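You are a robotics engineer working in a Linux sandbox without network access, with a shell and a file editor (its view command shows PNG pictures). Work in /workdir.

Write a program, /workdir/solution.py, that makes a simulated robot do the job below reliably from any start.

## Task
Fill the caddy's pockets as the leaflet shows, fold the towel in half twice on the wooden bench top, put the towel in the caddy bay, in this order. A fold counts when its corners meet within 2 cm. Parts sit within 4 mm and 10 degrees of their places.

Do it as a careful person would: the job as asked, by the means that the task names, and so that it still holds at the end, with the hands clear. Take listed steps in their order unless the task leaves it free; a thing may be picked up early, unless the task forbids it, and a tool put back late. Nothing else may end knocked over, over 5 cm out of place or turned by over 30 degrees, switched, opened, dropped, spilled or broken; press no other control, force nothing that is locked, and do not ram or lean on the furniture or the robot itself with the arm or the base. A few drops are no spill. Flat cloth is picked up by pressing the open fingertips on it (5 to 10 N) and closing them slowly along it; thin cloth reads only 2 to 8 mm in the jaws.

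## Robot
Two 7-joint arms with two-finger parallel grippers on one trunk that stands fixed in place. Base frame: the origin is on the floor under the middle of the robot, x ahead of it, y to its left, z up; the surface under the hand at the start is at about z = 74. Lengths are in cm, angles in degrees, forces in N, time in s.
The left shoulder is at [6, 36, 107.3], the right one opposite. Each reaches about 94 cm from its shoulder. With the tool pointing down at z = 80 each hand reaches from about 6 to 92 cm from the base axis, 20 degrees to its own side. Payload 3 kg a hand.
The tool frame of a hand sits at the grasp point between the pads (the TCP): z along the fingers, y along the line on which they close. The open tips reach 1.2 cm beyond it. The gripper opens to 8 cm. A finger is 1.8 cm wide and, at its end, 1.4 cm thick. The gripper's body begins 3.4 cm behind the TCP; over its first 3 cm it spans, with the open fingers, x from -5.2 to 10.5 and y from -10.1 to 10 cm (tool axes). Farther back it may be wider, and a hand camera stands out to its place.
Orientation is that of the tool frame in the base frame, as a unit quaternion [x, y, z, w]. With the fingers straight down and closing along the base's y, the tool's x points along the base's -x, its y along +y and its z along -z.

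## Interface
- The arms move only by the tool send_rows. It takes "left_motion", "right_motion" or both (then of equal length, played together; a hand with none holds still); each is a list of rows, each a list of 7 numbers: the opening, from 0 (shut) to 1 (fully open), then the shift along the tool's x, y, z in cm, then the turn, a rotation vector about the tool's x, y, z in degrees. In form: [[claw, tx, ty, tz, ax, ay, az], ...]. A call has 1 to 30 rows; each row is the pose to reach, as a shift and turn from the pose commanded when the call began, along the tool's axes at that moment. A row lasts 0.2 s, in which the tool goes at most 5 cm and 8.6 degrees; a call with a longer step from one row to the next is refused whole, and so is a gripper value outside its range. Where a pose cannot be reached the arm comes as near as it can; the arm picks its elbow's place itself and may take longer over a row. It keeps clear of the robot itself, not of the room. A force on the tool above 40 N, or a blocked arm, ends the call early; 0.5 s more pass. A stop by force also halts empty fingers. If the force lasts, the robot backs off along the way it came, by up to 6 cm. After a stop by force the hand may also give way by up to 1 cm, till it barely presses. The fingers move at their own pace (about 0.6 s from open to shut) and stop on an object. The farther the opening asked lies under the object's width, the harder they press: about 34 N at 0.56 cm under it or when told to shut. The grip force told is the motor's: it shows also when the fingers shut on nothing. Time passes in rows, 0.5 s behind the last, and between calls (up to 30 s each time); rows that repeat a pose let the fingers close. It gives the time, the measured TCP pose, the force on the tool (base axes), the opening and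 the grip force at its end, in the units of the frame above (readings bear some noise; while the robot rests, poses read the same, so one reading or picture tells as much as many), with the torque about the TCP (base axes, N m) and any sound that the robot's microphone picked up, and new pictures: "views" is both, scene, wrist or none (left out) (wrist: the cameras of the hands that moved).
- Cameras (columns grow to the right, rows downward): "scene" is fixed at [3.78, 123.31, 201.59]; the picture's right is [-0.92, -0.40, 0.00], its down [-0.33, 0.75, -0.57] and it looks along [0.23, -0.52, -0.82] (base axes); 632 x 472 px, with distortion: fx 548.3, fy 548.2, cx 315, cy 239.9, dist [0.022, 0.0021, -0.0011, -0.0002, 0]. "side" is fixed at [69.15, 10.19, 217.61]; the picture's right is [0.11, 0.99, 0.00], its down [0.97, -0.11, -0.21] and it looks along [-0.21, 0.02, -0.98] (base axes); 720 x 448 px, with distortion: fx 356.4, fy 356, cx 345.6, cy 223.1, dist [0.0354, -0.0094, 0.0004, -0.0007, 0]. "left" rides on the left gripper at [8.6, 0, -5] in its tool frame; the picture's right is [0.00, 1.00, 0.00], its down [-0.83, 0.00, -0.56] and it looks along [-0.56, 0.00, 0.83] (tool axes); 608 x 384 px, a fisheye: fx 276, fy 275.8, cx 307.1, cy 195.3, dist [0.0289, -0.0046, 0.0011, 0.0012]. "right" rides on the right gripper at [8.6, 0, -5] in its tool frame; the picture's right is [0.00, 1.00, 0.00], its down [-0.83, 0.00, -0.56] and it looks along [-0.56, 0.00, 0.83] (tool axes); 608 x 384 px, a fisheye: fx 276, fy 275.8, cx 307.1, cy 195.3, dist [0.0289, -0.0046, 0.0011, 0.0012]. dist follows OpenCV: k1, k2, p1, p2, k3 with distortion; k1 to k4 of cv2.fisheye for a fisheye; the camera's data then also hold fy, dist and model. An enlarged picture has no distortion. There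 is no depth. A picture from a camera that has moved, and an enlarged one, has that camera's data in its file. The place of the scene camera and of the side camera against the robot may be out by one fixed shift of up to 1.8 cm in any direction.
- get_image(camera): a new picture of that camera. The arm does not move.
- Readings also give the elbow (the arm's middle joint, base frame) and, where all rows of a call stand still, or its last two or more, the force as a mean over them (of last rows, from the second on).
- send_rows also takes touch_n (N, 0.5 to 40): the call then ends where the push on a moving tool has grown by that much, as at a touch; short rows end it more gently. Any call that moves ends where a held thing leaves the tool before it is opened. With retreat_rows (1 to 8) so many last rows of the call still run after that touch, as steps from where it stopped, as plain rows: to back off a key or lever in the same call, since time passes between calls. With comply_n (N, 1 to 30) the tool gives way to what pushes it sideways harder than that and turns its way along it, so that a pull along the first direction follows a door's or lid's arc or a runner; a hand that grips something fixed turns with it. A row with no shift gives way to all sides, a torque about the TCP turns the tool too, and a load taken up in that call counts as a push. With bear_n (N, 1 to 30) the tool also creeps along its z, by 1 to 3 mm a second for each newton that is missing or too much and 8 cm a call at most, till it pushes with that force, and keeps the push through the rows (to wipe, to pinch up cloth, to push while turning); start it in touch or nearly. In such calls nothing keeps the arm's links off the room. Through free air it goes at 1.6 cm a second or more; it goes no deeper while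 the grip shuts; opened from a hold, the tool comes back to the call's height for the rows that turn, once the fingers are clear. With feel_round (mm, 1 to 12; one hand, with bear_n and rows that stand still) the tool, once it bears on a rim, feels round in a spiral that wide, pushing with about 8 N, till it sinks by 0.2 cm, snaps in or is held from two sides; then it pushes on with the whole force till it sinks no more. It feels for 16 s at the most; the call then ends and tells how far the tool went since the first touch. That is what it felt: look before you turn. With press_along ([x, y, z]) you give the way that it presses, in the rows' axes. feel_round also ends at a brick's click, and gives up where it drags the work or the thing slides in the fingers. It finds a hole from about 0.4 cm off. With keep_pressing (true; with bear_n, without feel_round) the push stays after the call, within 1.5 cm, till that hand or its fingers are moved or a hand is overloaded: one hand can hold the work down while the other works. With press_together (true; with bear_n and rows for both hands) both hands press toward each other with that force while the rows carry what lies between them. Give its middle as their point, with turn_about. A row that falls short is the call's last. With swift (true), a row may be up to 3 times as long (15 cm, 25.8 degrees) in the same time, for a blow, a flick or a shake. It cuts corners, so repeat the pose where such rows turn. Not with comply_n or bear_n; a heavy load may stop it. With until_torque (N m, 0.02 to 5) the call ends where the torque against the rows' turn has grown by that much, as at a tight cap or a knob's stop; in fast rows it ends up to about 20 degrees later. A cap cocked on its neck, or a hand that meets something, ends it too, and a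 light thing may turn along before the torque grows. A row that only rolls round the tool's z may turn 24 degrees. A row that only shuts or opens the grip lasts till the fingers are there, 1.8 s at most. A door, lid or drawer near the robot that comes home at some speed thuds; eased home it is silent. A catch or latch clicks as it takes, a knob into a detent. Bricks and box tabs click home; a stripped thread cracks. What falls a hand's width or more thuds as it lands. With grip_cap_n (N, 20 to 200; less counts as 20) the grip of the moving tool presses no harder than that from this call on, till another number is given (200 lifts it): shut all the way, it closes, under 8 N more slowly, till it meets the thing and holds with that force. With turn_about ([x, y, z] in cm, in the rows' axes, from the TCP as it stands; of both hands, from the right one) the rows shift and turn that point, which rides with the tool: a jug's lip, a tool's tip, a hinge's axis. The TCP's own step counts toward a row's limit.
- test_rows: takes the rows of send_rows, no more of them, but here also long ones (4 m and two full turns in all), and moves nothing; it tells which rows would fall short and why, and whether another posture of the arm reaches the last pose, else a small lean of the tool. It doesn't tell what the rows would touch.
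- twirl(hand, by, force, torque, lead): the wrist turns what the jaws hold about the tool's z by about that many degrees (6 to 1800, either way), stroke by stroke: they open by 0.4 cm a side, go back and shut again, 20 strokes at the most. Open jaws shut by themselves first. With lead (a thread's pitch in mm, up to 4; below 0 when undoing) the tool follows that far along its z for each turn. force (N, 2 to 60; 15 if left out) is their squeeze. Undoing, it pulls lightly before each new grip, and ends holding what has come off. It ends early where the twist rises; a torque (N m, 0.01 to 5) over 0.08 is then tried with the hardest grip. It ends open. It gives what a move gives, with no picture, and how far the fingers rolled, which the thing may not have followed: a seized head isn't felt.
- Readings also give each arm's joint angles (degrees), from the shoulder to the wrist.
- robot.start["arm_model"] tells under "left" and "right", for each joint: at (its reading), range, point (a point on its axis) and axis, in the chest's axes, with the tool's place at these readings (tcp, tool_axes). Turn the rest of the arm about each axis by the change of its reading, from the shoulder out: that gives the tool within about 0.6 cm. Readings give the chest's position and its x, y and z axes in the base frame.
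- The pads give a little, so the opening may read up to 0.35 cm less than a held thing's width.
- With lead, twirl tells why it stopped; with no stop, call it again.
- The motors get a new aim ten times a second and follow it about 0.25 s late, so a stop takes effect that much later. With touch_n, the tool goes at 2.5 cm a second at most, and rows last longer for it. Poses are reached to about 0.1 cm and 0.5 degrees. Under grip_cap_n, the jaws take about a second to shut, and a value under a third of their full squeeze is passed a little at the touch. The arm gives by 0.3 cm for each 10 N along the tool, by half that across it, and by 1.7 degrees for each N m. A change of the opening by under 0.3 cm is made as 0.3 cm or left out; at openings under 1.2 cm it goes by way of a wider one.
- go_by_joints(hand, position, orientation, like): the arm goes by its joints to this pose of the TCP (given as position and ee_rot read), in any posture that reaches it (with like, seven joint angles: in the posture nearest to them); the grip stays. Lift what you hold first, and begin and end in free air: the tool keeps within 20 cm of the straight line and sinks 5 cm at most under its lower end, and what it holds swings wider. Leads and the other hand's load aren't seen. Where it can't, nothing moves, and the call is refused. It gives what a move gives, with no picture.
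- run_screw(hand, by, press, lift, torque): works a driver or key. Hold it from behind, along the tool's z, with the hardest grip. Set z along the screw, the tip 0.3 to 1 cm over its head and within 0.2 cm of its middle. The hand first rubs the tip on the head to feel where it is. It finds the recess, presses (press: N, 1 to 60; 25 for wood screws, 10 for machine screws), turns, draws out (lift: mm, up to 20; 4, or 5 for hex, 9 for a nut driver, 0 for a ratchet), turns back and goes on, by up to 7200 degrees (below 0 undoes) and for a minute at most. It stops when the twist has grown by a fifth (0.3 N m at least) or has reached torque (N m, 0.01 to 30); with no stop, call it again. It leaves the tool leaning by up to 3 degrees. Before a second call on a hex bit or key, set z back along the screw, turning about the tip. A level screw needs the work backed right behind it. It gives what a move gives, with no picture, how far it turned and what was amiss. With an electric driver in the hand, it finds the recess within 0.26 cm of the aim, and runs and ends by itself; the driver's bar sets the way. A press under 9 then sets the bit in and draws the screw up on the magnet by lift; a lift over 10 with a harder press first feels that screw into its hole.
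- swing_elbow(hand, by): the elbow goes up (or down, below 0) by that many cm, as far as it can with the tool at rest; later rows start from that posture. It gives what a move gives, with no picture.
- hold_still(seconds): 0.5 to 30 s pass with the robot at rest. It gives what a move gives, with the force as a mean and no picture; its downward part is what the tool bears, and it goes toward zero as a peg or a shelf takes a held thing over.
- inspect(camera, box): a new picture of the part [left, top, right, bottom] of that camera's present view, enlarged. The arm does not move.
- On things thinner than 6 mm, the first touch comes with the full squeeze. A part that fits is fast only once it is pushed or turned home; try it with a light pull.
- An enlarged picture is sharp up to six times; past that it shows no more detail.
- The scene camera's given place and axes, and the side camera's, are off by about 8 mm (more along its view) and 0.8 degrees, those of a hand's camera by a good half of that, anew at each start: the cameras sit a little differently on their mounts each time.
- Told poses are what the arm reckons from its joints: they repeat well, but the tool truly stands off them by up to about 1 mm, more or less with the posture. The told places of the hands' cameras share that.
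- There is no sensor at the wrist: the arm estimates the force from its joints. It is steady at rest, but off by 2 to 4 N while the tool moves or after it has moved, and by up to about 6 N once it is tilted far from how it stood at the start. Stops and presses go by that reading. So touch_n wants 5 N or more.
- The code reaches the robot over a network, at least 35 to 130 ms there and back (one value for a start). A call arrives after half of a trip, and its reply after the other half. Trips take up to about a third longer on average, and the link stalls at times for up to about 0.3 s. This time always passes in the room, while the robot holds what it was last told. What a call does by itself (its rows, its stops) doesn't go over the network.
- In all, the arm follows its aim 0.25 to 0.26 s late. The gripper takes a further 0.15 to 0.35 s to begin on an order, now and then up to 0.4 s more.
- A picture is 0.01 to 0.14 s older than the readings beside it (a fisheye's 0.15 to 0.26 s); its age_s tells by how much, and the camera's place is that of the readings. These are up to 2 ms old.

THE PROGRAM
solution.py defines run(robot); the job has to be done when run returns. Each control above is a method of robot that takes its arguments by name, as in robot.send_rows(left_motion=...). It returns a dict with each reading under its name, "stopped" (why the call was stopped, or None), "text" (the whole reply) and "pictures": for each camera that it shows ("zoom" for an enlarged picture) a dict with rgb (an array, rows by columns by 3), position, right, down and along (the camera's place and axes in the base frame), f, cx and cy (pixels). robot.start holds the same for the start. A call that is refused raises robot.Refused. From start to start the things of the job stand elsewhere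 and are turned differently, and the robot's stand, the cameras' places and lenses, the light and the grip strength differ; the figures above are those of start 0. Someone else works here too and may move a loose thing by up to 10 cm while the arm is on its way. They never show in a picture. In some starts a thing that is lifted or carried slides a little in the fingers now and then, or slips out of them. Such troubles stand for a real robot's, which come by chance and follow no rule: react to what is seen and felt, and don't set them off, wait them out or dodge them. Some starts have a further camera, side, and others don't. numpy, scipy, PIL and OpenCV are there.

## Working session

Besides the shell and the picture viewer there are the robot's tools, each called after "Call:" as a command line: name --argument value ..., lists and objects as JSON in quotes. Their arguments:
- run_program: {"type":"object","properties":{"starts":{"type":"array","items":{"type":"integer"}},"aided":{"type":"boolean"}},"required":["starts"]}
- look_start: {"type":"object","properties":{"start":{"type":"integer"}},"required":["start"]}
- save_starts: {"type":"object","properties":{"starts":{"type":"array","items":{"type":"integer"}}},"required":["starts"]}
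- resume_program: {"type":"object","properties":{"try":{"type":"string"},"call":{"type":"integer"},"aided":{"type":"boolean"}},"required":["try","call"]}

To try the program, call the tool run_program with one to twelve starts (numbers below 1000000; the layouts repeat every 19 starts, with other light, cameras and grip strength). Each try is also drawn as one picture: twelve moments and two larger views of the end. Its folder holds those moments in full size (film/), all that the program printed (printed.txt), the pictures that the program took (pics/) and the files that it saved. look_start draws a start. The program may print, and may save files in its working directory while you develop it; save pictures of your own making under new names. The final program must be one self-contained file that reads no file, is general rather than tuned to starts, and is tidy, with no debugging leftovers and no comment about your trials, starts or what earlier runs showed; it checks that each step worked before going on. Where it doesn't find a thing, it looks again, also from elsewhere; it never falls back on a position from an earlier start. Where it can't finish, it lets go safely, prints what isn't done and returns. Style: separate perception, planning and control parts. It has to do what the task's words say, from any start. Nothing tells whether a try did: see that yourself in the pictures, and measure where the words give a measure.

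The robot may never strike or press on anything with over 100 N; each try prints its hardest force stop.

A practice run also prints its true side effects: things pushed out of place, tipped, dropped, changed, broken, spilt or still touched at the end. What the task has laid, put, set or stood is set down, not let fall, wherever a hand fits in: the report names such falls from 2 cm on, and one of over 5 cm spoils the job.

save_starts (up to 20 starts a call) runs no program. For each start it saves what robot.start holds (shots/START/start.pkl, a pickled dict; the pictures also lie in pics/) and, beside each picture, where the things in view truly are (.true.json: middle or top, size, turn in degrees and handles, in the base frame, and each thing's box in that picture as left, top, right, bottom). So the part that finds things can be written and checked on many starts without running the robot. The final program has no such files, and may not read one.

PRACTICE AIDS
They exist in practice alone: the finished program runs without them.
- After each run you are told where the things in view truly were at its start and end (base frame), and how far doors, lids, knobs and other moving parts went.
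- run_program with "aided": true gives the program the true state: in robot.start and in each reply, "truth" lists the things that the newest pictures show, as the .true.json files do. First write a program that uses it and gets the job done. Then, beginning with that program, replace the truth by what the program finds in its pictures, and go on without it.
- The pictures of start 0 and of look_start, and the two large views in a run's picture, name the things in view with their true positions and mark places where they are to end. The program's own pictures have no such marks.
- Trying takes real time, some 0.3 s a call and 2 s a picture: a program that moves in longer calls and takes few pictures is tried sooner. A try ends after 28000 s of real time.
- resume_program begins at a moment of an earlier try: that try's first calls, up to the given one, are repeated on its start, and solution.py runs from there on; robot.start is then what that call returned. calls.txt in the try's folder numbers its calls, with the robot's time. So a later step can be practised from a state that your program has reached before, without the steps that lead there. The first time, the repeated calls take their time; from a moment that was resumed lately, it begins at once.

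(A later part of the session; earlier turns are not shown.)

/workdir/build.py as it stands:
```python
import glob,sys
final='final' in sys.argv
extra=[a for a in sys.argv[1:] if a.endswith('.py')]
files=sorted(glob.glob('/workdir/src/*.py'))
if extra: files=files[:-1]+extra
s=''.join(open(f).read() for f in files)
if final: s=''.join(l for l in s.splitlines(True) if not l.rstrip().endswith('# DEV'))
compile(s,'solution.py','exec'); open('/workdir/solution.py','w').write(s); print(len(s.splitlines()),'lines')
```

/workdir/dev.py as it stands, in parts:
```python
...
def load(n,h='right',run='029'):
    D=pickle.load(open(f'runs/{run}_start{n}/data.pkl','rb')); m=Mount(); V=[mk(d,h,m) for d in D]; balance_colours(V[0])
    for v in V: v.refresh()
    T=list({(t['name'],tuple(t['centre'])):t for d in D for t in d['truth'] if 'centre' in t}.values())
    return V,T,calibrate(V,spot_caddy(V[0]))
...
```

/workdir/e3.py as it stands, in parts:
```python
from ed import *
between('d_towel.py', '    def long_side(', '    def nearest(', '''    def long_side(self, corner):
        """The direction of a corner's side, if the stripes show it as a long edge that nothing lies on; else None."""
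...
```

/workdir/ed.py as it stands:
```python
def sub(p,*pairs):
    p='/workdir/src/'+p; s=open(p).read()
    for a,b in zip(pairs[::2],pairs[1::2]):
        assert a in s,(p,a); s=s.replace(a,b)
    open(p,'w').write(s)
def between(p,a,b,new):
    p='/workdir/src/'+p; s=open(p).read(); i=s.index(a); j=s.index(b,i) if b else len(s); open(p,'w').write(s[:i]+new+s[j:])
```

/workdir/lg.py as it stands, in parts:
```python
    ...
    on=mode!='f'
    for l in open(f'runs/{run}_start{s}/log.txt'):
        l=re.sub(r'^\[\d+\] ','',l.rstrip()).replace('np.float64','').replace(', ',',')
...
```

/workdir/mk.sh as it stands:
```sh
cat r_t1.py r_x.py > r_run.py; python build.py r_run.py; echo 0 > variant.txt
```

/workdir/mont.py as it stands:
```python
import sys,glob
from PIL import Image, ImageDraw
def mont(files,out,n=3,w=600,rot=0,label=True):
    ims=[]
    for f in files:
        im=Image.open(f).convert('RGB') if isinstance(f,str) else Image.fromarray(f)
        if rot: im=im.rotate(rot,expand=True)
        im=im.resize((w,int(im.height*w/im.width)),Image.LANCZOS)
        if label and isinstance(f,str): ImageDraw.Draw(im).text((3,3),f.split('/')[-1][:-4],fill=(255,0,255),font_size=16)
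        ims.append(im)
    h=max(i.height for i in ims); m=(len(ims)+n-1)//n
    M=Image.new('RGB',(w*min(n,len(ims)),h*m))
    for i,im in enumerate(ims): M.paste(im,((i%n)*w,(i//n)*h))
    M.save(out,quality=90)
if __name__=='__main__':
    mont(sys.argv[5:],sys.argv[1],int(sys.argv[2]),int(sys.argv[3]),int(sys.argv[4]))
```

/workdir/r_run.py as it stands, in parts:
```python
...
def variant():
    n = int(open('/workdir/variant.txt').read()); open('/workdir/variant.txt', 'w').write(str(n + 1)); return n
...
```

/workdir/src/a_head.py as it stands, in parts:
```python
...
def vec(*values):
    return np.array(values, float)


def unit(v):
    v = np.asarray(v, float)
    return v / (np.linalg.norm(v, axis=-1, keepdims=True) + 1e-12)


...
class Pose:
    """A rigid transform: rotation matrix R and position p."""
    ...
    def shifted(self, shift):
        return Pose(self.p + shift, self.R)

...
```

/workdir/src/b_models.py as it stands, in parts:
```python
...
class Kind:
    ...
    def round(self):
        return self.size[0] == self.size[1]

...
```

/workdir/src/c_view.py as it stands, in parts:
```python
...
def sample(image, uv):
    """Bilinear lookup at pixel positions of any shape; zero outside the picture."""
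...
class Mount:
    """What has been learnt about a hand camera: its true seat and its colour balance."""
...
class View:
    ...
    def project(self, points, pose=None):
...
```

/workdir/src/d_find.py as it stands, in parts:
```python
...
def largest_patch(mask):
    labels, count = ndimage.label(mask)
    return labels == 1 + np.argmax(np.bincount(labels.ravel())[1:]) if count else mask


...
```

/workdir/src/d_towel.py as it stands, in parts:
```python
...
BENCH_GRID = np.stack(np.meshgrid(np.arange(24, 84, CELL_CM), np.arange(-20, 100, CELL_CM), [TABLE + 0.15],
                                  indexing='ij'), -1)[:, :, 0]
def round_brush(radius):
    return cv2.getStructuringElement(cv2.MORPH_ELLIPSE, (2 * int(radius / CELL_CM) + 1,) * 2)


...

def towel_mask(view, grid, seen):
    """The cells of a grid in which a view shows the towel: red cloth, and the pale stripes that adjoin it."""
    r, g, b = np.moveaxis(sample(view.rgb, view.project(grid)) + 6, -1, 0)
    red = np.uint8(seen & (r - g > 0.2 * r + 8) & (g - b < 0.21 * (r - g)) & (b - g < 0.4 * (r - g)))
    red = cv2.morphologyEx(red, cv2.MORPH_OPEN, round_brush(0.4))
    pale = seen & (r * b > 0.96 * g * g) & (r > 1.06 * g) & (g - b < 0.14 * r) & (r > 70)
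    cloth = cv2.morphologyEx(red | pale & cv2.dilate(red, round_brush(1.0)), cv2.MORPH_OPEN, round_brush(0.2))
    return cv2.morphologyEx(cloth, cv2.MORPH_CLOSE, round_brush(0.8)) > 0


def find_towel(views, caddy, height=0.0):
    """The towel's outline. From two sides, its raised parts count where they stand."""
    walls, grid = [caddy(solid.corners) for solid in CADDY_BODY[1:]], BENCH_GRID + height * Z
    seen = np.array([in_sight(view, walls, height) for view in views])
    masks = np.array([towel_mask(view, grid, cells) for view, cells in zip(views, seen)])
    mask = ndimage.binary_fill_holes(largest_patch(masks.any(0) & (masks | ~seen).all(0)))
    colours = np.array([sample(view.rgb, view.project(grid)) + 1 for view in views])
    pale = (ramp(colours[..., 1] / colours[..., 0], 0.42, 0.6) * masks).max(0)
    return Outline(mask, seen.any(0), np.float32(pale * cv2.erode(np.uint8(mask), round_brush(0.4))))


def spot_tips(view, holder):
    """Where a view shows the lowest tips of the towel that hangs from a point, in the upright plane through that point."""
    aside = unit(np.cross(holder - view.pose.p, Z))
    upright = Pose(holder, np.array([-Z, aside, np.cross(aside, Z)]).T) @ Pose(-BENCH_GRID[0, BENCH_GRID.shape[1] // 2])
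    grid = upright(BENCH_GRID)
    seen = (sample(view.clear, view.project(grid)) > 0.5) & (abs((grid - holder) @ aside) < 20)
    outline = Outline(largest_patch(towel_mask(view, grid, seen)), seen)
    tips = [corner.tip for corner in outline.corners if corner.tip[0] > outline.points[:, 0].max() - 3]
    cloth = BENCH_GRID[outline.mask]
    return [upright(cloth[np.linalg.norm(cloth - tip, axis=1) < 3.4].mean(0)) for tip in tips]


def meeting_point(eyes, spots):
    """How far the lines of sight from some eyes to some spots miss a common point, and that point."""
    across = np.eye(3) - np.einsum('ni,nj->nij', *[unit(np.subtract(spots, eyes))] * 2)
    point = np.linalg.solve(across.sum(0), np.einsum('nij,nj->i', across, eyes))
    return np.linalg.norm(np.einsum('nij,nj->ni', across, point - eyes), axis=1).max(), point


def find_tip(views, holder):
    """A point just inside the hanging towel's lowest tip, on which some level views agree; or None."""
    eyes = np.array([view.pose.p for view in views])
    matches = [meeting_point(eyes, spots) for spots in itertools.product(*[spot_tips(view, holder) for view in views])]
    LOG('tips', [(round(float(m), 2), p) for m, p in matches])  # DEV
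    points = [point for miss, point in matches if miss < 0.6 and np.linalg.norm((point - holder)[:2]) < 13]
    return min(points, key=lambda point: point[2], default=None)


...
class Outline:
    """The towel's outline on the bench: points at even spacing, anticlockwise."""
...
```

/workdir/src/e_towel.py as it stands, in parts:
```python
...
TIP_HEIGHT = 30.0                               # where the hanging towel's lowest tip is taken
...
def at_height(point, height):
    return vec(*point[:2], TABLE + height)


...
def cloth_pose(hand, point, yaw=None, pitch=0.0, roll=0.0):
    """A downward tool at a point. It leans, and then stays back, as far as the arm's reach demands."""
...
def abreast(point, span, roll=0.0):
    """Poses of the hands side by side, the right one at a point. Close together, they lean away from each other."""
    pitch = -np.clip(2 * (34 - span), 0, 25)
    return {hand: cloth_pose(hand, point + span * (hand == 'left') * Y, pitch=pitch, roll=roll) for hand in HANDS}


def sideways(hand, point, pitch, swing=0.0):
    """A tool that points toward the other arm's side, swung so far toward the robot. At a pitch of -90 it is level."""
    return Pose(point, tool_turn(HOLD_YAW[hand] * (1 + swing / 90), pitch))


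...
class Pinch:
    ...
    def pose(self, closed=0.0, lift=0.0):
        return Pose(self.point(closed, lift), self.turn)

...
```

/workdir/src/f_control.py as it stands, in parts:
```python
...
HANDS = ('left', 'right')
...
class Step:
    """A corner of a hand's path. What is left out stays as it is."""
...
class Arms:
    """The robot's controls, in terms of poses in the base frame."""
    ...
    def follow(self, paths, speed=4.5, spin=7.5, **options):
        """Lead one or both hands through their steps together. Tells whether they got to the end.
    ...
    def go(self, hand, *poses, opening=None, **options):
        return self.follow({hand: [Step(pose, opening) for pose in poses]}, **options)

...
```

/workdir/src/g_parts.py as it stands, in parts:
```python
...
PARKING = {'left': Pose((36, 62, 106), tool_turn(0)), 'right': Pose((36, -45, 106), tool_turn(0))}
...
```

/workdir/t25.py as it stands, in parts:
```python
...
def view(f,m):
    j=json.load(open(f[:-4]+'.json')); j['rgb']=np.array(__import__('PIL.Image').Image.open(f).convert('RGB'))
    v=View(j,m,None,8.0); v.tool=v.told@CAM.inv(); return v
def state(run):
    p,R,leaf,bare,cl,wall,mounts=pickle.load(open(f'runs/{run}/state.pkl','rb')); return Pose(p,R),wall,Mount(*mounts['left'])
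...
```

View /workdir/v/m.png

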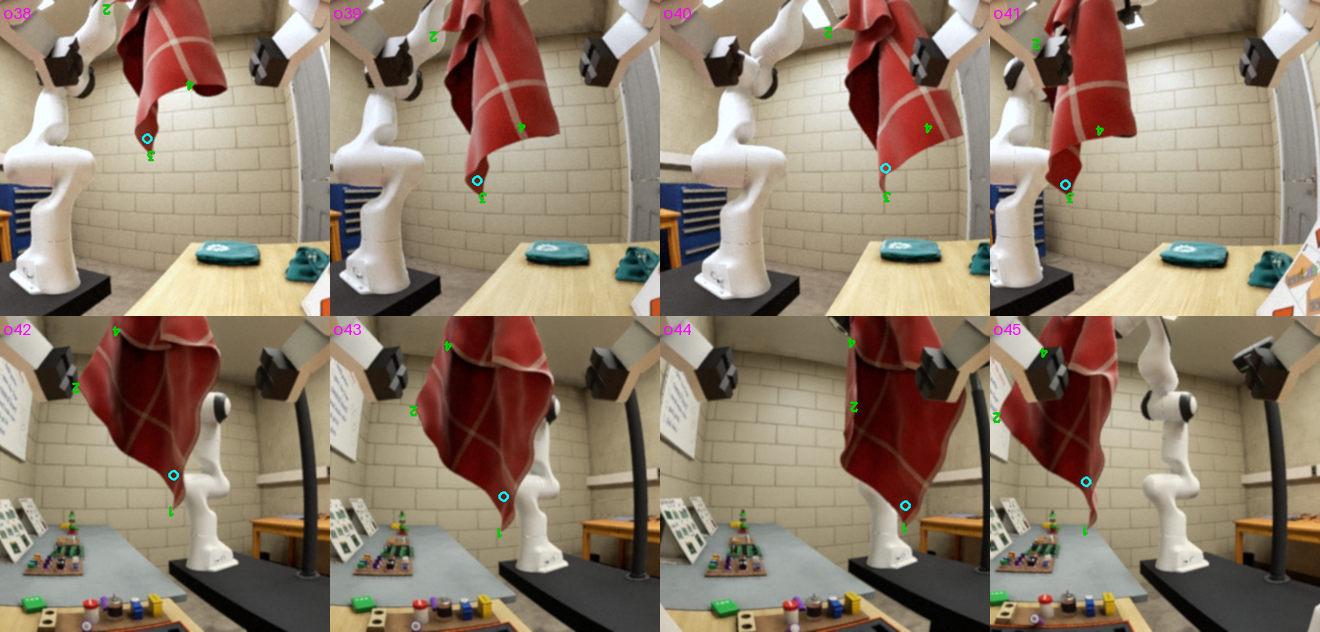

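```bash
cd /workdir && cat t25.py t28.py dev.py; ls runs/096_start58/pics | sed -n 1,200p | tr '\n' ' ' | cut -c1-900; head -30 runs/096_start58/calls.txt | tail -5; cat runs/096_start58/pics/$(ls runs/096_start58/pics | grep json | tail -1)
```

```text
exec(open('dev.py').read())
import json
CAM=Pose((8.6,0,-5),np.array([[0,1,0],[-.829,0,-.559],[-.559,0,.829]]).T)
def view(f,m):
    j=json.load(open(f[:-4]+'.json')); j['rgb']=np.array(__import__('PIL.Image').Image.open(f).convert('RGB'))
    v=View(j,m,None,8.0); v.tool=v.told@CAM.inv(); return v
def state(run):
    p,R,leaf,bare,cl,wall,mounts=pickle.load(open(f'runs/{run}/state.pkl','rb')); return Pose(p,R),wall,Mount(*mounts['left'])
if __name__=='__main__':
  for s in (38,39,40,41,42,43,46,47,48,49,52,53):
    caddy,wall,m=state(f'090_start{s}'); fs=sorted(glob.glob(f'runs/090_start{s}/pics/*_left.png'))
    V=[view(f,m) for f in fs]; V=[v for v in V if v.pose.p[2]>108 and v.pose.p[1]>wall+10][:8]
    print(s,caddy.p,np.round(find_bench_edge(V,wall+5,wall+45),2))
exec(open('t25.py').read().split("if __name__")[0])
import sys
def surveys(run,s):
    caddy,wall,m=state(f'{run}_start{s}'); fs=sorted(glob.glob(f'runs/{run}_start{s}/pics/*_left.png'))
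    V=[view(f,m) for f in fs][9:]; i=0
    isa=lambda a: a.pose.p[2]>112 and abs(a.pose.R[0,2]-.31)<.05
    isb=lambda b: b.pose.p[2]>112 and abs(b.pose.R[1,2]+.31)<.05
    while i<len(V):
        if i+1<len(V) and isa(V[i]) and isb(V[i+1]): yield V[i:i+2],caddy,wall; i+=2
        else:
            if isb(V[i]): yield V[i:i+1],caddy,wall
            i+=1
if __name__=='__main__':
  for s in (65,71,63):
    for V,caddy,wall in surveys('094',s):
        o=find_towel(V,caddy); e=near_edge(o)
        if e and e.is_flat and len(V)==2:
            u=-e.along; n=np.cross(e.along,Z)
            for v in V:
                P=e.left.tip+np.arange(0,40,.2)[:,None,None]*u+np.arange(2,9,.5)[:,None]*n
                c=sample(v.rgb,v.project(P)); q=(c[...,1]/c[...,0]).mean(1)
                pk=[i for i in range(3,195) if q[i]==q[max(i-6,0):i+7].max() and q[i]>.45]
                P=e.left.tip+np.arange(0,28,.2)[:,None,None]*n+np.arange(8,16,.5)[:,None]*u
                c=sample(v.rgb,v.project(P)); q2=(c[...,1]/c[...,0]).mean(1)
                pk2=[i for i in range(3,125) if q2[i]==q2[max(i-6,0):i+7].max() and q2[i]>.45]
                print(s,round(e.shortfall,1),np.array(pk)*.2,q[pk],np.median(q).round(2),np.array(pk2)*.2, q[pk[0]-5:pk[0]+6])
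import glob
for f in sorted(glob.glob('/workdir/src/*.py')): exec(compile(open(f).read(),f,'exec'))
from mont import mont
KN={'spare servo':SERVO,'grease pot':POT,'fuse case':FUSES,'spare motor':MOTOR,'purple cell':CELL,'battery pack':BATTERY}
def mk(d,h,m): return View(d['pictures'][h],m,Pose(d[h+'_position'],Rotation.from_quat(d[h+'_ee_rot']).as_matrix()),d[h+'_width'])
def draw(v,items,k=1,col=(0,255,255)):
    im=cv2.resize(v.raw,None,fx=k,fy=k,interpolation=cv2.INTER_CUBIC)
    for solids,pose in items:
        for s in solids:
            o=outline(s,pose,v,.15)
            if o is not None:
                for u in o[1]: cv2.circle(im,tuple(np.round((u+.5)*k-.5).astype(int)),0,col,-1)
    return im
def load(n,h='right',run='029'):
    D=pickle.load(open(f'runs/{run}_start{n}/data.pkl','rb')); m=Mount(); V=[mk(d,h,m) for d in D]; balance_colours(V[0])
    for v in V: v.refresh()
    T=list({(t['name'],tuple(t['centre'])):t for d in D for t in d['truth'] if 'centre' in t}.values())
    return V,T,calibrate(V,spot_caddy(V[0]))
NS=(19,20,21,22,23,24,25,27,28,29,31,33)
def compare(parts,T):
    o=[]
    for p in parts:
        c=p.pose((p.kind.corners.min(0)+p.kind.corners.max(0))/2); t=min((t for t in T if KN.get(t['name']) is p.kind),key=lambda t:np.linalg.norm(c-t['centre']))
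        o.append(f"{p.kind.name[:4]} e{np.linalg.norm(c-t['centre']):.2f} q{p.quality:.2f}"+(f" T{p.tilt:.0f}/{t['tilt']}" if t['tilt'] or p.tilt>1 else '')+(f" y{wrap(heading(p.pose.R[:,0])-t['yaw']):.0f}" if not p.kind.round else ''))
    return '; '.join(o)
def load_scene(n):
    V,T,caddy=load(n); sc=Scene(caddy,find_board(V,caddy),find_leaflet(V,caddy)); return V,T,sc
NK={k.name:k for k in KN.values()}
def saved_scene(n):
    c,b,l,bare,cl,ps=pickle.load(open(f'v/p{n}.pkl','rb')); return Scene(c,b,l,bare,cl,[Part(NK[k],p,s) for k,p,s in ps])
000_left.json 000_left.png 000_right.json 000_right.png 000_scene.json 000_scene.png 000_side.json 000_side.png 003_right.json 003_right.png 006_right.json 006_right.png 009_right.json 009_right.png 011_right.json 011_right.png 015_left.json 015_left.png 017_left.json 017_left.png 020_left.json 020_left.png 022_left.json 022_left.png 025_left.json 025_left.png 028_left.json 028_left.png 030_left.json 030_left.png 033_left.json 033_left.png 043_right.json 043_right.png 046_right.json 046_right.png 048_right.json 048_right.png 051_right.json 051_right.png 056_right.json 056_right.png 067_left.json 067_left.png 069_left.json 069_left.png 072_left.json 072_left.png 081_right.json 081_right.png 084_right.json 084_right.png 087_right.json 087_right.png 089_right.json 089_right.png 092_right.json 092_right.png 096_right.json 096_right.png 098_right.json 098_right.png 100_right.json 100_right.pn
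26 50.1 s get_image
27 51.8 s send_rows
28 53.0 s send_rows
29 56.4 s send_rows
30 57.5 s send_rows
{"position": [62.51, -4.44, 103.81], "right": [-0.9408, -0.3389, -0.0004], "down": [0.0372, -0.1046, 0.9938], "along": [-0.3369, 0.935, 0.111], "f": 276.0, "cx": 307.1, "cy": 195.3, "fy": 275.8, "dist": [0.0289, -0.0046, 0.0011, 0.0012], "model": "fisheye", "age_s": 0.167}
```

```bash
cd /workdir && cat > t30.py <<'E'
exec(open('t25.py').read().split("if __name__")[0])
import sys,re
LOG=lambda *a: None
def triples(run,s):
    p,R,leaf,bare,cl,wall,mounts=pickle.load(open(f'runs/{run}_start{s}/state.pkl','rb'))
    L=open(f'runs/{run}_start{s}/log.txt').read().split('\n')
    calls={}
    for l in open(f'runs/{run}_start{s}/calls.txt'):
        w=l.split()
        if w[-1]=='get_image': calls[float(w[1])]=int(w[0])
    fs=sorted(glob.glob(f'runs/{run}_start{s}/pics/*.png'),key=lambda f:int(f.split('/')[-1].split('_')[0]))
    V=[]
    for f in fs:
        h=f.split('_')[-1][:-4]
        if h in HANDS and abs(json.load(open(f[:-4]+'.json'))['along'][2]-.11)<.03: V.append((f,h))
    i=0
    for k,l in enumerate(L):
        if '] tips' in l:
            m=re.search(r'\[\[.*\]\]$',L[k-1]); C=np.array(eval(m.group(0))) if m else None
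            yield [view(f,Mount(*mounts[h])) for f,h in V[i+1:i+4]],C,vec(44.4,min(wall-4,20),140),l
            i+=4
if __name__=='__main__':
  for s in sys.argv[2:]:
    o=[]
    for V,C,top,l in triples(sys.argv[1],s):
        if len(V)<3 or C is None: continue
        eyes=np.array([v.pose.p for v in V])
        M=[meeting_point(eyes,sp) for sp in itertools.product(*[spot_tips(v,top) for v in V])]
        if not M: o.append('none'); continue
        good=[m for m in M if m[0]<.9]
        m,p=min(good,key=lambda m:m[1][2]) if good else min(M,key=lambda m:m[0]); c=min(C,key=lambda c:np.linalg.norm(c-p))
        o.append(f'{m:.1f}/{min([float(x) for x in re.findall(r"[(]([0-9.]+),",l)],default=9):.1f}:{(p-c).round(1)}'.replace('  ',' '))
    print(s,*o)
E
python - <<'E'
from ed import *
sub('d_towel.py','def towel_mask(view, grid, seen):','def towel_mask(view, grid, seen, speck=0.4):',
"cv2.MORPH_OPEN, round_brush(0.4))\n    pale","cv2.MORPH_OPEN, round_brush(speck))\n    pale",
"cv2.MORPH_OPEN, round_brush(0.2))","cv2.MORPH_OPEN, round_brush(speck / 2))",
"largest_patch(towel_mask(view, grid, seen)), seen)","largest_patch(towel_mask(view, grid, seen, speck=0.2)), seen)")
E
python t30.py 096 57 58 59 60 61 62 65 66 67 68 72 74
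```

```text
57 0.3/0.5:[0.3 0.7 1.6] 0.1/0.2:[-0.2 0.  2.1] 0.6/0.9:[1. 0.5 1.7] 0.3/0.3:[ 2.7 -2.5 1.6] 0.3/0.3:[0.1 1.5 2.2] 1.1/0.9:[-1.2 1.3 2.4] 1.0/1.3:[-0.4 1.4 1.6] 1.0/0.3:[-1.1 1.5 2.4]
58 0.2/0.3:[ 0.2 -0.4 1.7] 1.8/1.9:[-0.3 -2.7 2.5] 0.2/0.2:[-0.5 0.5 1.6] 1.8/1.8:[-0.3 -2.9 2.5] 0.2/0.3:[-0.2 -0.3 1.6] 2.0/2.4:[-0.3 -2.7 2.6] 0.1/0.1:[ 0.2 -0.6 1.6] 0.9/1.0:[ 0.1 -1.5 2.3] 0.8/1.0:[ 0.4 -0.9 2.4] 0.9/0.8:[ 0.2 -1.7 2.3] 0.7/0.9:[ 0.4 -0.8 2.3] 0.7/1.0:[ 0.7 -3.8 2.7] 0.8/0.9:[ 0.4 -0.8 2.3]
59 0.2/0.1:[-0.1 -0.3 1.5] 0.2/0.2:[ 1.5 -0.  2.2] 0.7/1.0:[-0.5 -0.6 2.4] 0.2/0.2:[-0.5 -0.4 1.9] 0.5/0.1:[-0.5 0.7 2.3] 0.3/0.6:[-0.9 1.  2.1] 0.6/0.3:[0.4 0.8 1.6] 2.0/2.1:[-0.6 -1.  3. ] 0.3/0.3:[ 0.5 -0.6 1.9]
60 0.1/0.1:[0.1 0. 1.4] 0.2/0.2:[-0.4 0.  1.9] 0.2/0.3:[ 0.1 -0.4 1.1] 0.3/0.3:[ 0.4 -0.9 1.5] 0.3/0.3:[ 0.2 -0.5 1.7] 0.3/0.2:[ 0.5 -0.4 1.4]
61 1.4/2.0:[-0.2 1.5 1.7] 0.1/0.1:[-0.4 0.1 1.2]
62 0.2/0.2:[ 0.1 -0.3 1.3] 0.3/0.1:[ 0.3 -0.  1.1] 0.1/0.2:[-0. -1.  1.5]
65 0.3/0.3:[-0. -0.2 1.8] 0.7/0.7:[-1.1 0.2 1.6] 0.3/0.1:[-0.6 -0.2 1.4]
66 1.6/1.7:[-0.7 1.7 3. ] 0.0/0.1:[-0.8 0.1 1.9] 0.2/0.2:[-0.8 -0.5 2.6] 0.4/0.4:[-0.3 0.5 1.4] 0.2/0.3:[ 0.1 -0.4 2.3] 0.2/0.1:[-0.2 0.8 1.2] 0.9/1.3:[-1.2 -0.8 3. ] 1.3/1.6:[-0.5 -0.3 3.3] 1.1/2.0:[-1.2 -0.2 3.5] 1.5/1.7:[-0.6 -0.2 3.5] 2.2/2.1:[-0.8 -0.1 4. ]
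67 0.1/0.2:[ 0. -0.4 1.1] 0.6/0.6:[0.1 2.1 0.6] 0.1/0.2:[0.2 1.5 0.6] 0.9/0.2:[1.2 0.8 2.2] 0.3/0.3:[1. 0.5 0.7] 0.2/0.3:[-0.6 -0.1 1.2] 0.8/0.8:[0.1 0.7 2.1] 0.9/0.6:[-0.1 0.3 1.4]
68 0.5/0.5:[-0.4 0.6 1.6] 0.2/0.7:[-1.4 1.2 0.9] 0.3/0.2:[-1.8 -0.1 0.9] 0.9/1.9:[ 0.5 -1.3 2.4] 4.0/3.7:[1.9 4.1 5. ] 0.4/0.8:[ 0.6 -0.3 2.2] 3.8/3.8:[1.9 3.1 4.7] 0.3/0.3:[ 0.4 -0.9 2. ] 0.5/0.6:[0.5 0. 2.2]
72 0.3/0.3:[ 0.6 -0.5 1.1] 0.1/0.2:[-0.8 0.2 1.7] 1.1/0.7:[-0.3 0.3 1.9] 0.6/0.7:[-0.7 0.4 2.3] 0.6/0.9:[-0.1 -0.  2.5] 0.5/0.5:[-0.6 0.1 2.2] 0.6/1.4:[ 0.7 -0.7 1.8] 0.2/0.8:[ 0.7 -0.3 1.8] 0.6/1.4:[ 0.7 -0.3 1.8] 0.4/0.7:[ 0.6 -0.1 1.6] 1.0/0.8:[ 1. -0.8 2. ] 0.2/0.6:[0.5 0.1 1.6]
74 0.9/1.0:[ 0.1 -0.3 2.6] 0.2/0.2:[ 0.4 -0.2 2. ] 0.3/0.3:[-0.3 1.2 1.3] 0.1/0.3:[-1.1 -0.1 1.4] 0.3/0.3:[0.7 0.3 1. ]
```

```bash
cd /workdir && cat > t31.py <<'E'
exec(open('t30.py').read().split("if __name__")[0])
ims=[]
for s,k in ((66,10),(58,1),(58,11),(68,4),(59,7),(57,5)):
    V,C,top,l=list(triples('096',s))[k]
    for v in V:
        aside = unit(np.cross(top - v.pose.p, Z))
        upright = Pose(top, np.array([-Z, aside, np.cross(aside, Z)]).T) @ Pose(-BENCH_GRID[0, BENCH_GRID.shape[1] // 2])
        grid = upright(BENCH_GRID); seen = (sample(v.clear, v.project(grid)) > 0.5) & (abs((grid - top) @ aside) < 20)
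        m=largest_patch(towel_mask(v,grid,seen,.2)); im=np.clip(sample(v.rgb,v.project(grid)),0,255).astype(np.uint8)
        im=cv2.resize(im,None,fx=2,fy=2); M=cv2.resize(np.uint8(m),None,fx=2,fy=2); im[(M>0)&(cv2.erode(M,np.ones((3,3)))==0)]=(0,255,255)
        ims.append(im[220:460,490:710])
mont(ims,'v/m.png',6,220)
E
python t31.py
```

```text
Traceback (most recent call last):
  File "/workdir/t31.py", line 1, in <module>
    exec(open('t30.py').read().split("if __name__")[0])
    ~~~~^^^^^^^^^^^^^^^^^^^^^^^^^^^^^^^^^^^^^^^^^^^^^^^
  File "<string>", line 1
    exec(open('t25.py').read().split("
                                     ^
SyntaxError: unterminated string literal (detected at line 1)
```

View /workdir/v/m.png

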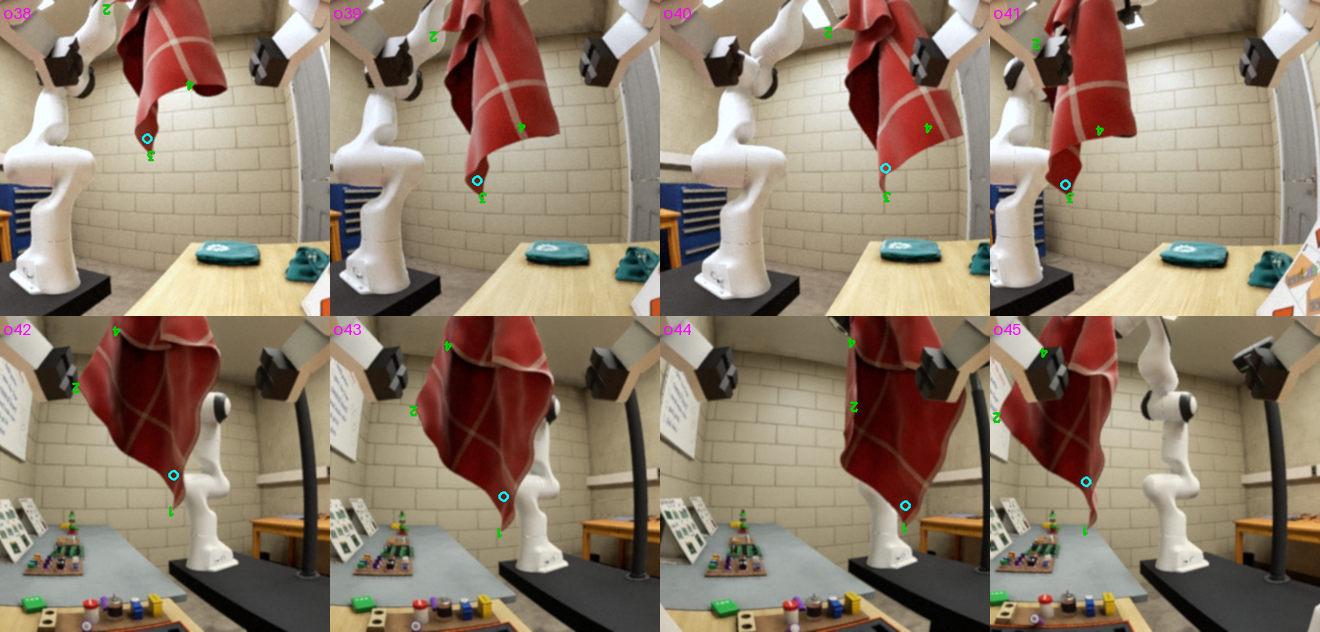

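```bash
cd /workdir && sed -i '1s/.*/exec(open("t30.py").read().rsplit("if __name__",1)[0])/' t31.py && python t31.py
```

```text
(no output)
```

View /workdir/v/m.png

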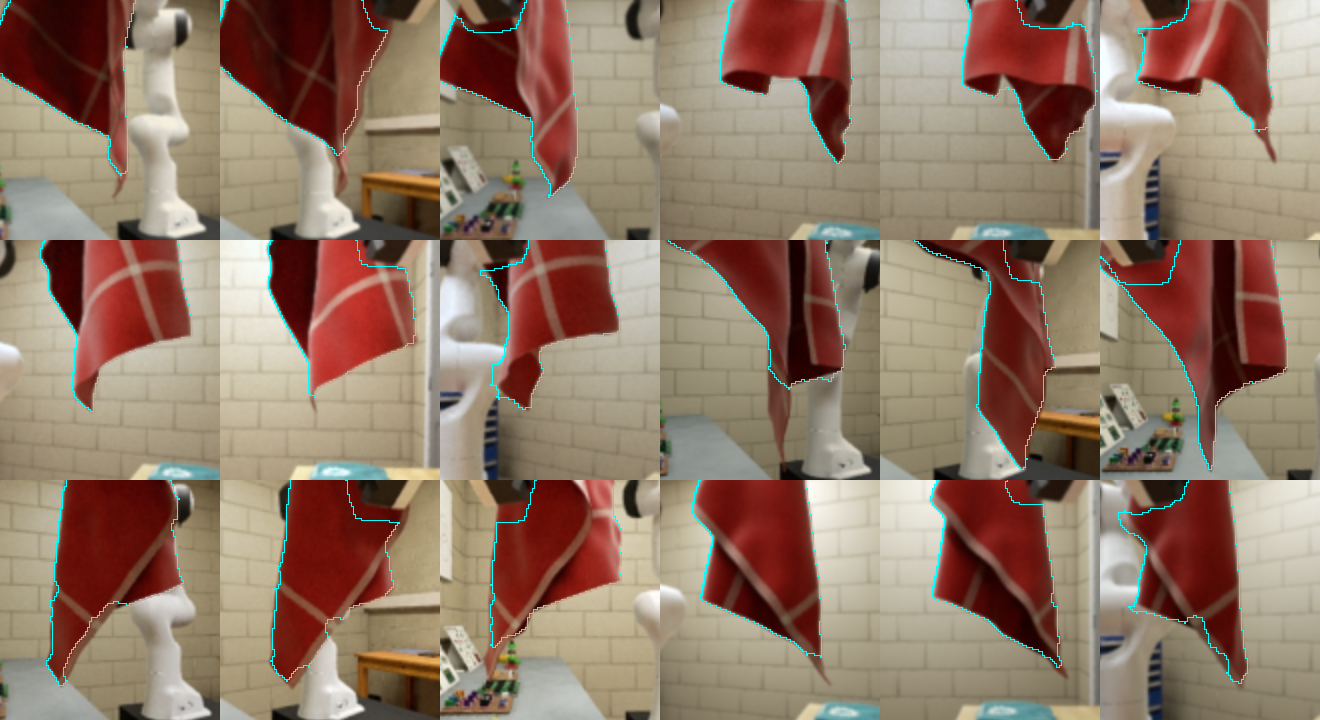

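```bash
cd /workdir && python - <<'E'
from ed import *
between('d_towel.py','def towel_mask(','def find_towel(','''def is_red(r, g, b, tinge):
    """The towel's colour, with at most so much of a yellow tinge."""
    return (r - g > 0.2 * r + 8) & (g - b < tinge * (r - g)) & (b - g < 0.4 * (r - g))


def towel_mask(view, grid, seen):
    """The cells of a grid in which a view shows the towel: red cloth, and the pale stripes that adjoin it."""
    r, g, b = np.moveaxis(sample(view.rgb, view.project(grid)) + 6, -1, 0)
    red = cv2.morphologyEx(np.uint8(seen & is_red(r, g, b, 0.21)), cv2.MORPH_OPEN, round_brush(0.4))
    pale = seen & (r * b > 0.96 * g * g) & (r > 1.06 * g) & (g - b < 0.14 * r) & (r > 70)
    cloth = cv2.morphologyEx(red | pale & cv2.dilate(red, round_brush(1.0)), cv2.MORPH_OPEN, round_brush(0.2))
    return cv2.morphologyEx(cloth, cv2.MORPH_CLOSE, round_brush(0.8)) > 0


''')
sub('d_towel.py',"    outline = Outline(largest_patch(towel_mask(view, grid, seen, speck=0.2)), seen)\n",
"""    red = seen & is_red(*np.moveaxis(sample(view.rgb, view.project(grid)) + 6, -1, 0), 0.55)
    outline = Outline(largest_patch(ndimage.binary_closing(red | towel_mask(view, grid, seen), np.ones((7, 3)))), seen)
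""")
E
grep -n "def towel_mask" -A3 src/d_towel.py | head; grep -c "def find_towel" src/d_towel.py; python t30.py 096 57 58 59 60 61 62 65 66 67 68 72 74
```

```text
36:def towel_mask(view, grid, seen):
37-    """The cells of a grid in which a view shows the towel: red cloth, and the pale stripes that adjoin it."""
38-    r, g, b = np.moveaxis(sample(view.rgb, view.project(grid)) + 6, -1, 0)
39-    red = cv2.morphologyEx(np.uint8(seen & is_red(r, g, b, 0.21)), cv2.MORPH_OPEN, round_brush(0.4))
1
57 0.3/0.5:[0.3 0.7 1.6] 0.1/0.2:[-0.2 -0.  2.2] 0.7/0.9:[1. 0.3 1.8] 0.4/0.3:[ 2.8 -2.7 1.6] 0.2/0.3:[0.1 1.4 2.2] 0.7/0.9:[-0.9 0.9 2.1] 0.6/1.3:[-0.2 1.2 1.4] 0.7/0.3:[-0.9 0.9 2.2]
58 0.3/0.3:[ 0.2 -0.3 1.7] 0.4/1.9:[-0.4 -1.  1.9] 0.2/0.2:[-0.5 0.5 1.6] 0.5/1.8:[-0.4 -1.2 1.8] 0.2/0.3:[-0.3 -0.3 1.6] 0.4/2.4:[-0.4 -0.7 1.6] 0.1/0.1:[ 0.2 -0.7 1.6] 0.6/1.0:[-0. -1.3 2.2] 0.7/1.0:[ 0.5 -1.1 2.2] 0.5/0.8:[-0. -1.4 2.3] 0.7/0.9:[ 0.5 -1.1 2.1] 0.7/1.0:[ 0.6 -3.2 2.8] 0.6/0.9:[ 0.5 -1.  2.2]
59 0.1/0.1:[-0.2 -0.1 1.6] 0.1/0.2:[1. 0.4 1.9] 0.8/1.0:[-0.5 -0.5 2.2] 0.2/0.2:[-0.5 -0.5 1.9] 0.1/0.1:[-0.4 0.3 2.1] 0.2/0.6:[-0.8 0.8 2.2] 0.4/0.3:[0.4 0.9 1.7] 0.2/2.1:[-0.3 -0.6 2.2] 0.3/0.3:[ 0.2 -0.4 1.7]
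60 0.1/0.1:[0.1 0.1 1.4] 0.2/0.2:[-0.4 0.  1.9] 0.1/0.3:[ 0.1 -0.4 1.2] 0.2/0.3:[ 0.3 -0.5 1.6] 0.3/0.3:[ 0.2 -0.5 1.8] 0.2/0.2:[ 0.5 -0.5 1.5]
61 1.0/2.0:[-0.3 1.6 1.6] 0.1/0.1:[-0.4 0.1 1.2]
62 0.1/0.2:[ 0.1 -0.2 1.4] 0.3/0.1:[ 0.4 -0.1 1.2] 0.1/0.2:[-0. -0.9 1.5]
65 0.3/0.3:[ 0. -0.3 1.8] 0.5/0.7:[-1. -0.3 1.5] 0.1/0.1:[-0.6 -0.5 1.3]
66 1.1/1.7:[-0.8 1.8 2.8] 0.0/0.1:[-0.8 0.1 1.9] 0.2/0.2:[-0.5 -0.1 2.5] 0.4/0.4:[-0.3 0.6 1.4] 0.2/0.3:[ 0.2 -0.4 2.3] 0.1/0.1:[-0.2 0.7 1.1] 0.4/1.3:[-1.3 -0.6 2.2] 0.2/1.6:[-1. -0.8 2.2] 0.6/2.0:[-1.2 -0.2 2.7] 0.3/1.7:[-1.1 -0.9 2.2] 0.7/2.1:[-1.1 -0.1 2.6]
67 0.2/0.2:[ 0. -0.4 1.1] 0.6/0.6:[0.4 0.4 0.9] 0.2/0.2:[0.3 1.4 0.6] 0.3/0.2:[0.9 0.4 1.8] 0.3/0.3:[1. 0.4 0.8] 0.3/0.3:[-0.6 -0.3 1.2] 0.5/0.8:[0.1 0.8 2. ] 0.6/0.6:[-0.1 0.5 1.6]
68 0.4/0.5:[-0.4 0.6 1.6] 0.1/0.7:[-1.2 1.  0.9] 0.2/0.2:[-1.6 0.3 0.9] 0.4/1.9:[ 0.3 -1.5 2. ] 0.4/3.7:[0.5 0.2 2.1] 0.2/0.8:[ 0.6 -0.3 2.1] 0.3/3.8:[ 0.6 -0.5 1.9] 0.1/0.3:[ 0.4 -0.4 2.2] 0.5/0.6:[0.6 0. 2.1]
72 0.3/0.3:[ 0.5 -0.4 1.1] 0.1/0.2:[-0.9 0.3 1.7] 0.3/0.7:[-0.  0.5 2.2] 0.6/0.7:[-0.6 0.4 2.1] 0.5/0.9:[-0.1 -0.  2.4] 0.5/0.5:[-0.4 0.2 2.1] 0.2/1.4:[ 0.5 -0.4 1.8] 0.3/0.8:[ 0.7 -0.2 1.8] 0.4/1.4:[ 0.8 -0.7 1.8] 0.3/0.7:[0.6 0.1 1.8] 0.7/0.8:[ 0.8 -0.7 1.8] 0.2/0.6:[0.6 0.1 1.7]
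74 0.6/1.0:[ 0. -0.  2.4] 0.2/0.2:[ 0.4 -0.2 2. ] 0.3/0.3:[-0.4 1.6 1.3] 0.2/0.3:[-1.1 -0.1 1.4] 0.3/0.3:[0.8 0.2 1. ]
```

```bash
cd /workdir && sed -i 's/if miss < 0.6 and/if miss < 0.8 and/' src/d_towel.py && cat > r_x.py <<'E'
def run(robot):
    arms = Arms(robot); v = variant()
    def J(tag, ok): LOG(v, tag, int(bool(ok)), *[np.round(arms.reply[f'{h}_joint angles']).astype(int).tolist() for h in HANDS], arms.reply['right_elbow'])
    way = [None, (55, 2), (62, 2), (58, -8)][v % 4]; y = [19, 24, 8][v // 4 % 3]
    top = vec(44.4, min(y, 20), 146)
    def both(d, **k): return arms.follow({h: [Step(p)] for h, p in d.items()}, **k)
    arms.go('right', PARKING['right'], cloth_pose('right', vec(40.4, -23, 102)))
    arms.go('left', cloth_pose('left', vec(45, 50, 128)), sideways('left', top - 5 * Z, -55))
    J('start', 1)
    def take(hand):
        lookout = sideways(hand, at_height(top, TIP_HEIGHT + 5), -62, 20)
        lookout = lookout.shifted(-20 * unit(lookout.R[:, 2] * (1, 1, 0)))
        if way and hand == 'right': J('way', arms.go(hand, cloth_pose(hand, vec(*way, 109))))
        J('look ' + hand, arms.go(hand, lookout, lookout @ Pose(9 * Y), lookout @ Pose(-9 * Y)))
        tip = vec(47, y, 104); pose = sideways(hand, tip, -100, 20)
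        J('take ' + hand, arms.go(hand, pose @ Pose((4, 0, -10)), pose @ Pose((4, 0, 0)), pose))
        return tip
    tip = take('right'); point = at_height(tip, 54)
    J('level', both({'right': sideways('right', point, -45), 'left': sideways('left', point + 30 * Y, -45)}, speed=3))
    arms.go('left', arms.pose('left') @ Pose(-12 * Z))
    J('hold', arms.go('right', sideways('right', top - 5 * Z, -55)))
    take('left')
    J('level', both({'right': sideways('right', point, -45), 'left': sideways('left', point + 30 * Y, -45)}, speed=3))
    arms.go('right', arms.pose('right') @ Pose(-12 * Z))
    J('hold', arms.go('left', sideways('left', top - 5 * Z, -55)))
    take('right')
    J('level', both({'right': sideways('right', point, -45), 'left': sideways('left', point + 32 * Y, -45)}, speed=3))
    J('abreast', both(abreast(vec(38.9, y + 4, 108), 40), speed=4))
    J('near', both(abreast(vec(29, y - 3, 100), 45, 12), speed=4))
    J('far', both(abreast(vec(58, y - 3, 100), 45), speed=4))
    J('pinch', arms.go('left', PARKING['left']) and arms.go('right', cloth_pose('right', vec(38, y + 10, 90), 60)))
E
sh mk.sh
```

```text
2563 lines
```

Call:
run_program --starts '[57,57,57,57,57,57,57,57]' --aided true

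```text
start 57: the program ran to its end; ended at 58 s after 20 calls; force stops 0; side effects: none; picture: runs/097_start57/film.png
truly, at the start (base frame, cm): spare servo middle [42.7, -13.2, 77.2], turned -90.0 degrees; grease pot middle [53.1, -10.1, 77.6], turned -118.0 degrees; fuse case middle [38.1, -13.2, 77.3], turned -90.0 degrees; spare motor middle [47.7, -13.2, 78.5], turned -90.0 degrees; purple cell middle [62.9, -11.0, 78.6], turned -90.0 degrees; purple cell middle [62.9, -15.4, 78.6], turned -90.0 degrees; battery pack middle [54.4, -23.1, 75.0], turned -175.0 degrees; towel middle [50.5, 39.5, 76.1], its own corners [[55.9, 37.6, 74.1], [53.2, 50.4, 75.6], [51.2, 48.2, 74.1], [39.9, 30.4, 74.1]], 25% lying open; wooden bench top top [67.5, 37.0, 74.0], turned 90.0 degrees; caddy bay top [50.5, 13.0, 74.6], turned -90.0 degrees; spares board middle [50.5, -13.2, 75.2], turned -90.0 degrees; pit caddy middle [50.5, 9.0, 75.5], turned -90.0 degrees; pit kit leaflet middle [80.0, 23.4, 87.3], turned -94.0 degrees; green fuse middle [73.9, -50.7, 76.7], turned -90.0 degrees; team t-shirt middle [78.5, 60.8, 76.6], its own corners (two of the hem, then the upper outer ends) [[84.0, 63.1, 74.6], [81.4, 58.5, 74.2], [77.6, 64.2, 74.1], [78.6, 46.2, 74.7]], the middle of its top edge [74.5, 57.0, 74.2], 20% lying open; cube relay middle [62.7, -51.1, 76.9], turned -90.0 degrees
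truly, at the end (base frame, cm): spare servo middle [42.7, -13.2, 77.2], turned -90.0 degrees; grease pot middle [53.1, -10.1, 77.6], turned -118.0 degrees; fuse case middle [38.1, -13.2, 77.3], turned -90.0 degrees; spare motor middle [47.7, -13.2, 78.5], turned -90.0 degrees; purple cell middle [62.9, -11.0, 78.6], turned -90.0 degrees; purple cell middle [62.9, -15.4, 78.6], turned -90.0 degrees; battery pack middle [54.4, -23.1, 75.0], turned -175.0 degrees; towel middle [50.5, 39.5, 76.1], its own corners [[55.9, 37.6, 74.1], [53.2, 50.4, 75.6], [51.2, 48.2, 74.1], [39.9, 30.4, 74.1]], 25% lying open; wooden bench top top [67.5, 37.0, 74.0], turned 90.0 degrees; caddy bay top [50.5, 13.0, 74.6], turned -90.0 degrees; pit caddy middle [50.5, 9.0, 75.5], turned -90.0 degrees; folded team t-shirt middle [48.9, 77.7, 77.1], turned -89.0 degrees; folded team t-shirt middle [49.8, 78.2, 75.0], turned -91.0 degrees; pit kit leaflet middle [80.0, 23.4, 87.3], turned -94.0 degrees
```

```bash
cd /workdir && cat runs/097_start57/log.txt | grep -v SHORT | cut -c1-120; echo 1 > variant.txt
```

```text
[10] 0 start 1 [20, -29, -13, 111, 48, 88, -80] [33, -29, -12, 155, -7, 54, -63] [-0.01, -41.9, 138.79]
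[14] 0 look right 1 [20, -29, -13, 111, 48, 88, -80] [54, 25, -39, 99, 78, 86, -119] [21.4, -23.51, 133.2]
[17] 0 take right 1 [20, -29, -13, 111, 48, 88, -80] [53, 31, -18, 110, 116, 93, -139] [21.69, -19.18, 130.49]
[20] 0 level 1 [13, -15, -42, 104, 31, 107, -113] [68, 5, -22, 96, 41, 51, -61] [12.61, -27.48, 138.11]
[23] 0 hold 1 [4, 9, -56, 72, 46, 134, -121] [67, 1, -19, 86, 42, 54, -55] [11.77, -29.2, 138.7]
[27] 0 look left 1 [13, -6, -41, 128, 36, 105, -142] [67, 1, -19, 86, 43, 54, -55] [11.77, -29.2, 138.7]
[31] 0 take left 1 [22, 18, -29, 131, 76, 120, -150] [67, 1, -19, 86, 43, 54, -55] [11.77, -29.2, 138.7]
[34] 0 level 1 [8, -13, -38, 104, 32, 108, -114] [65, 5, -18, 95, 40, 51, -60] [12.8, -27.51, 138.1]
[38] 0 hold 1 [17, -29, -11, 111, 49, 89, -80] [61, -5, -19, 94, 35, 62, -57] [10.91, -32.8, 139.42]
[41] 0 look right 1 [17, -29, -11, 111, 49, 89, -81] [49, 23, -32, 99, 75, 84, -118] [21.69, -24.6, 133.6]
[44] 0 take right 1 [17, -29, -11, 111, 49, 89, -81] [50, 31, -14, 109, 115, 92, -140] [22.39, -19.7, 130.4]
[47] 0 level 1 [9, -11, -42, 102, 32, 109, -116] [64, 5, -17, 95, 40, 51, -60] [12.8, -27.5, 138.09]
[51] 0 abreast 1 [-4, -26, -33, 139, -15, 64, -117] [77, 24, -20, 86, 8, 71, -34] [13.19, -17.29, 133.1]
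[52] 0 near 1 [-11, -31, -32, 154, -26, 65, -114] [78, 11, -15, 115, 15, 61, -36] [11.1, -23.02, 136.8]
[55] 0 far 1 [3, 11, -30, 118, 6, 53, -120] [61, 40, -23, 73, 16, 70, -53] [21.6, -14.6, 126.5]
[62] 0 pinch 1 [-13, -28, -26, 146, -14, 61, -30] [81, 44, -23, 82, 19, 58, -6] [13.51, -9.29, 124.5]
```

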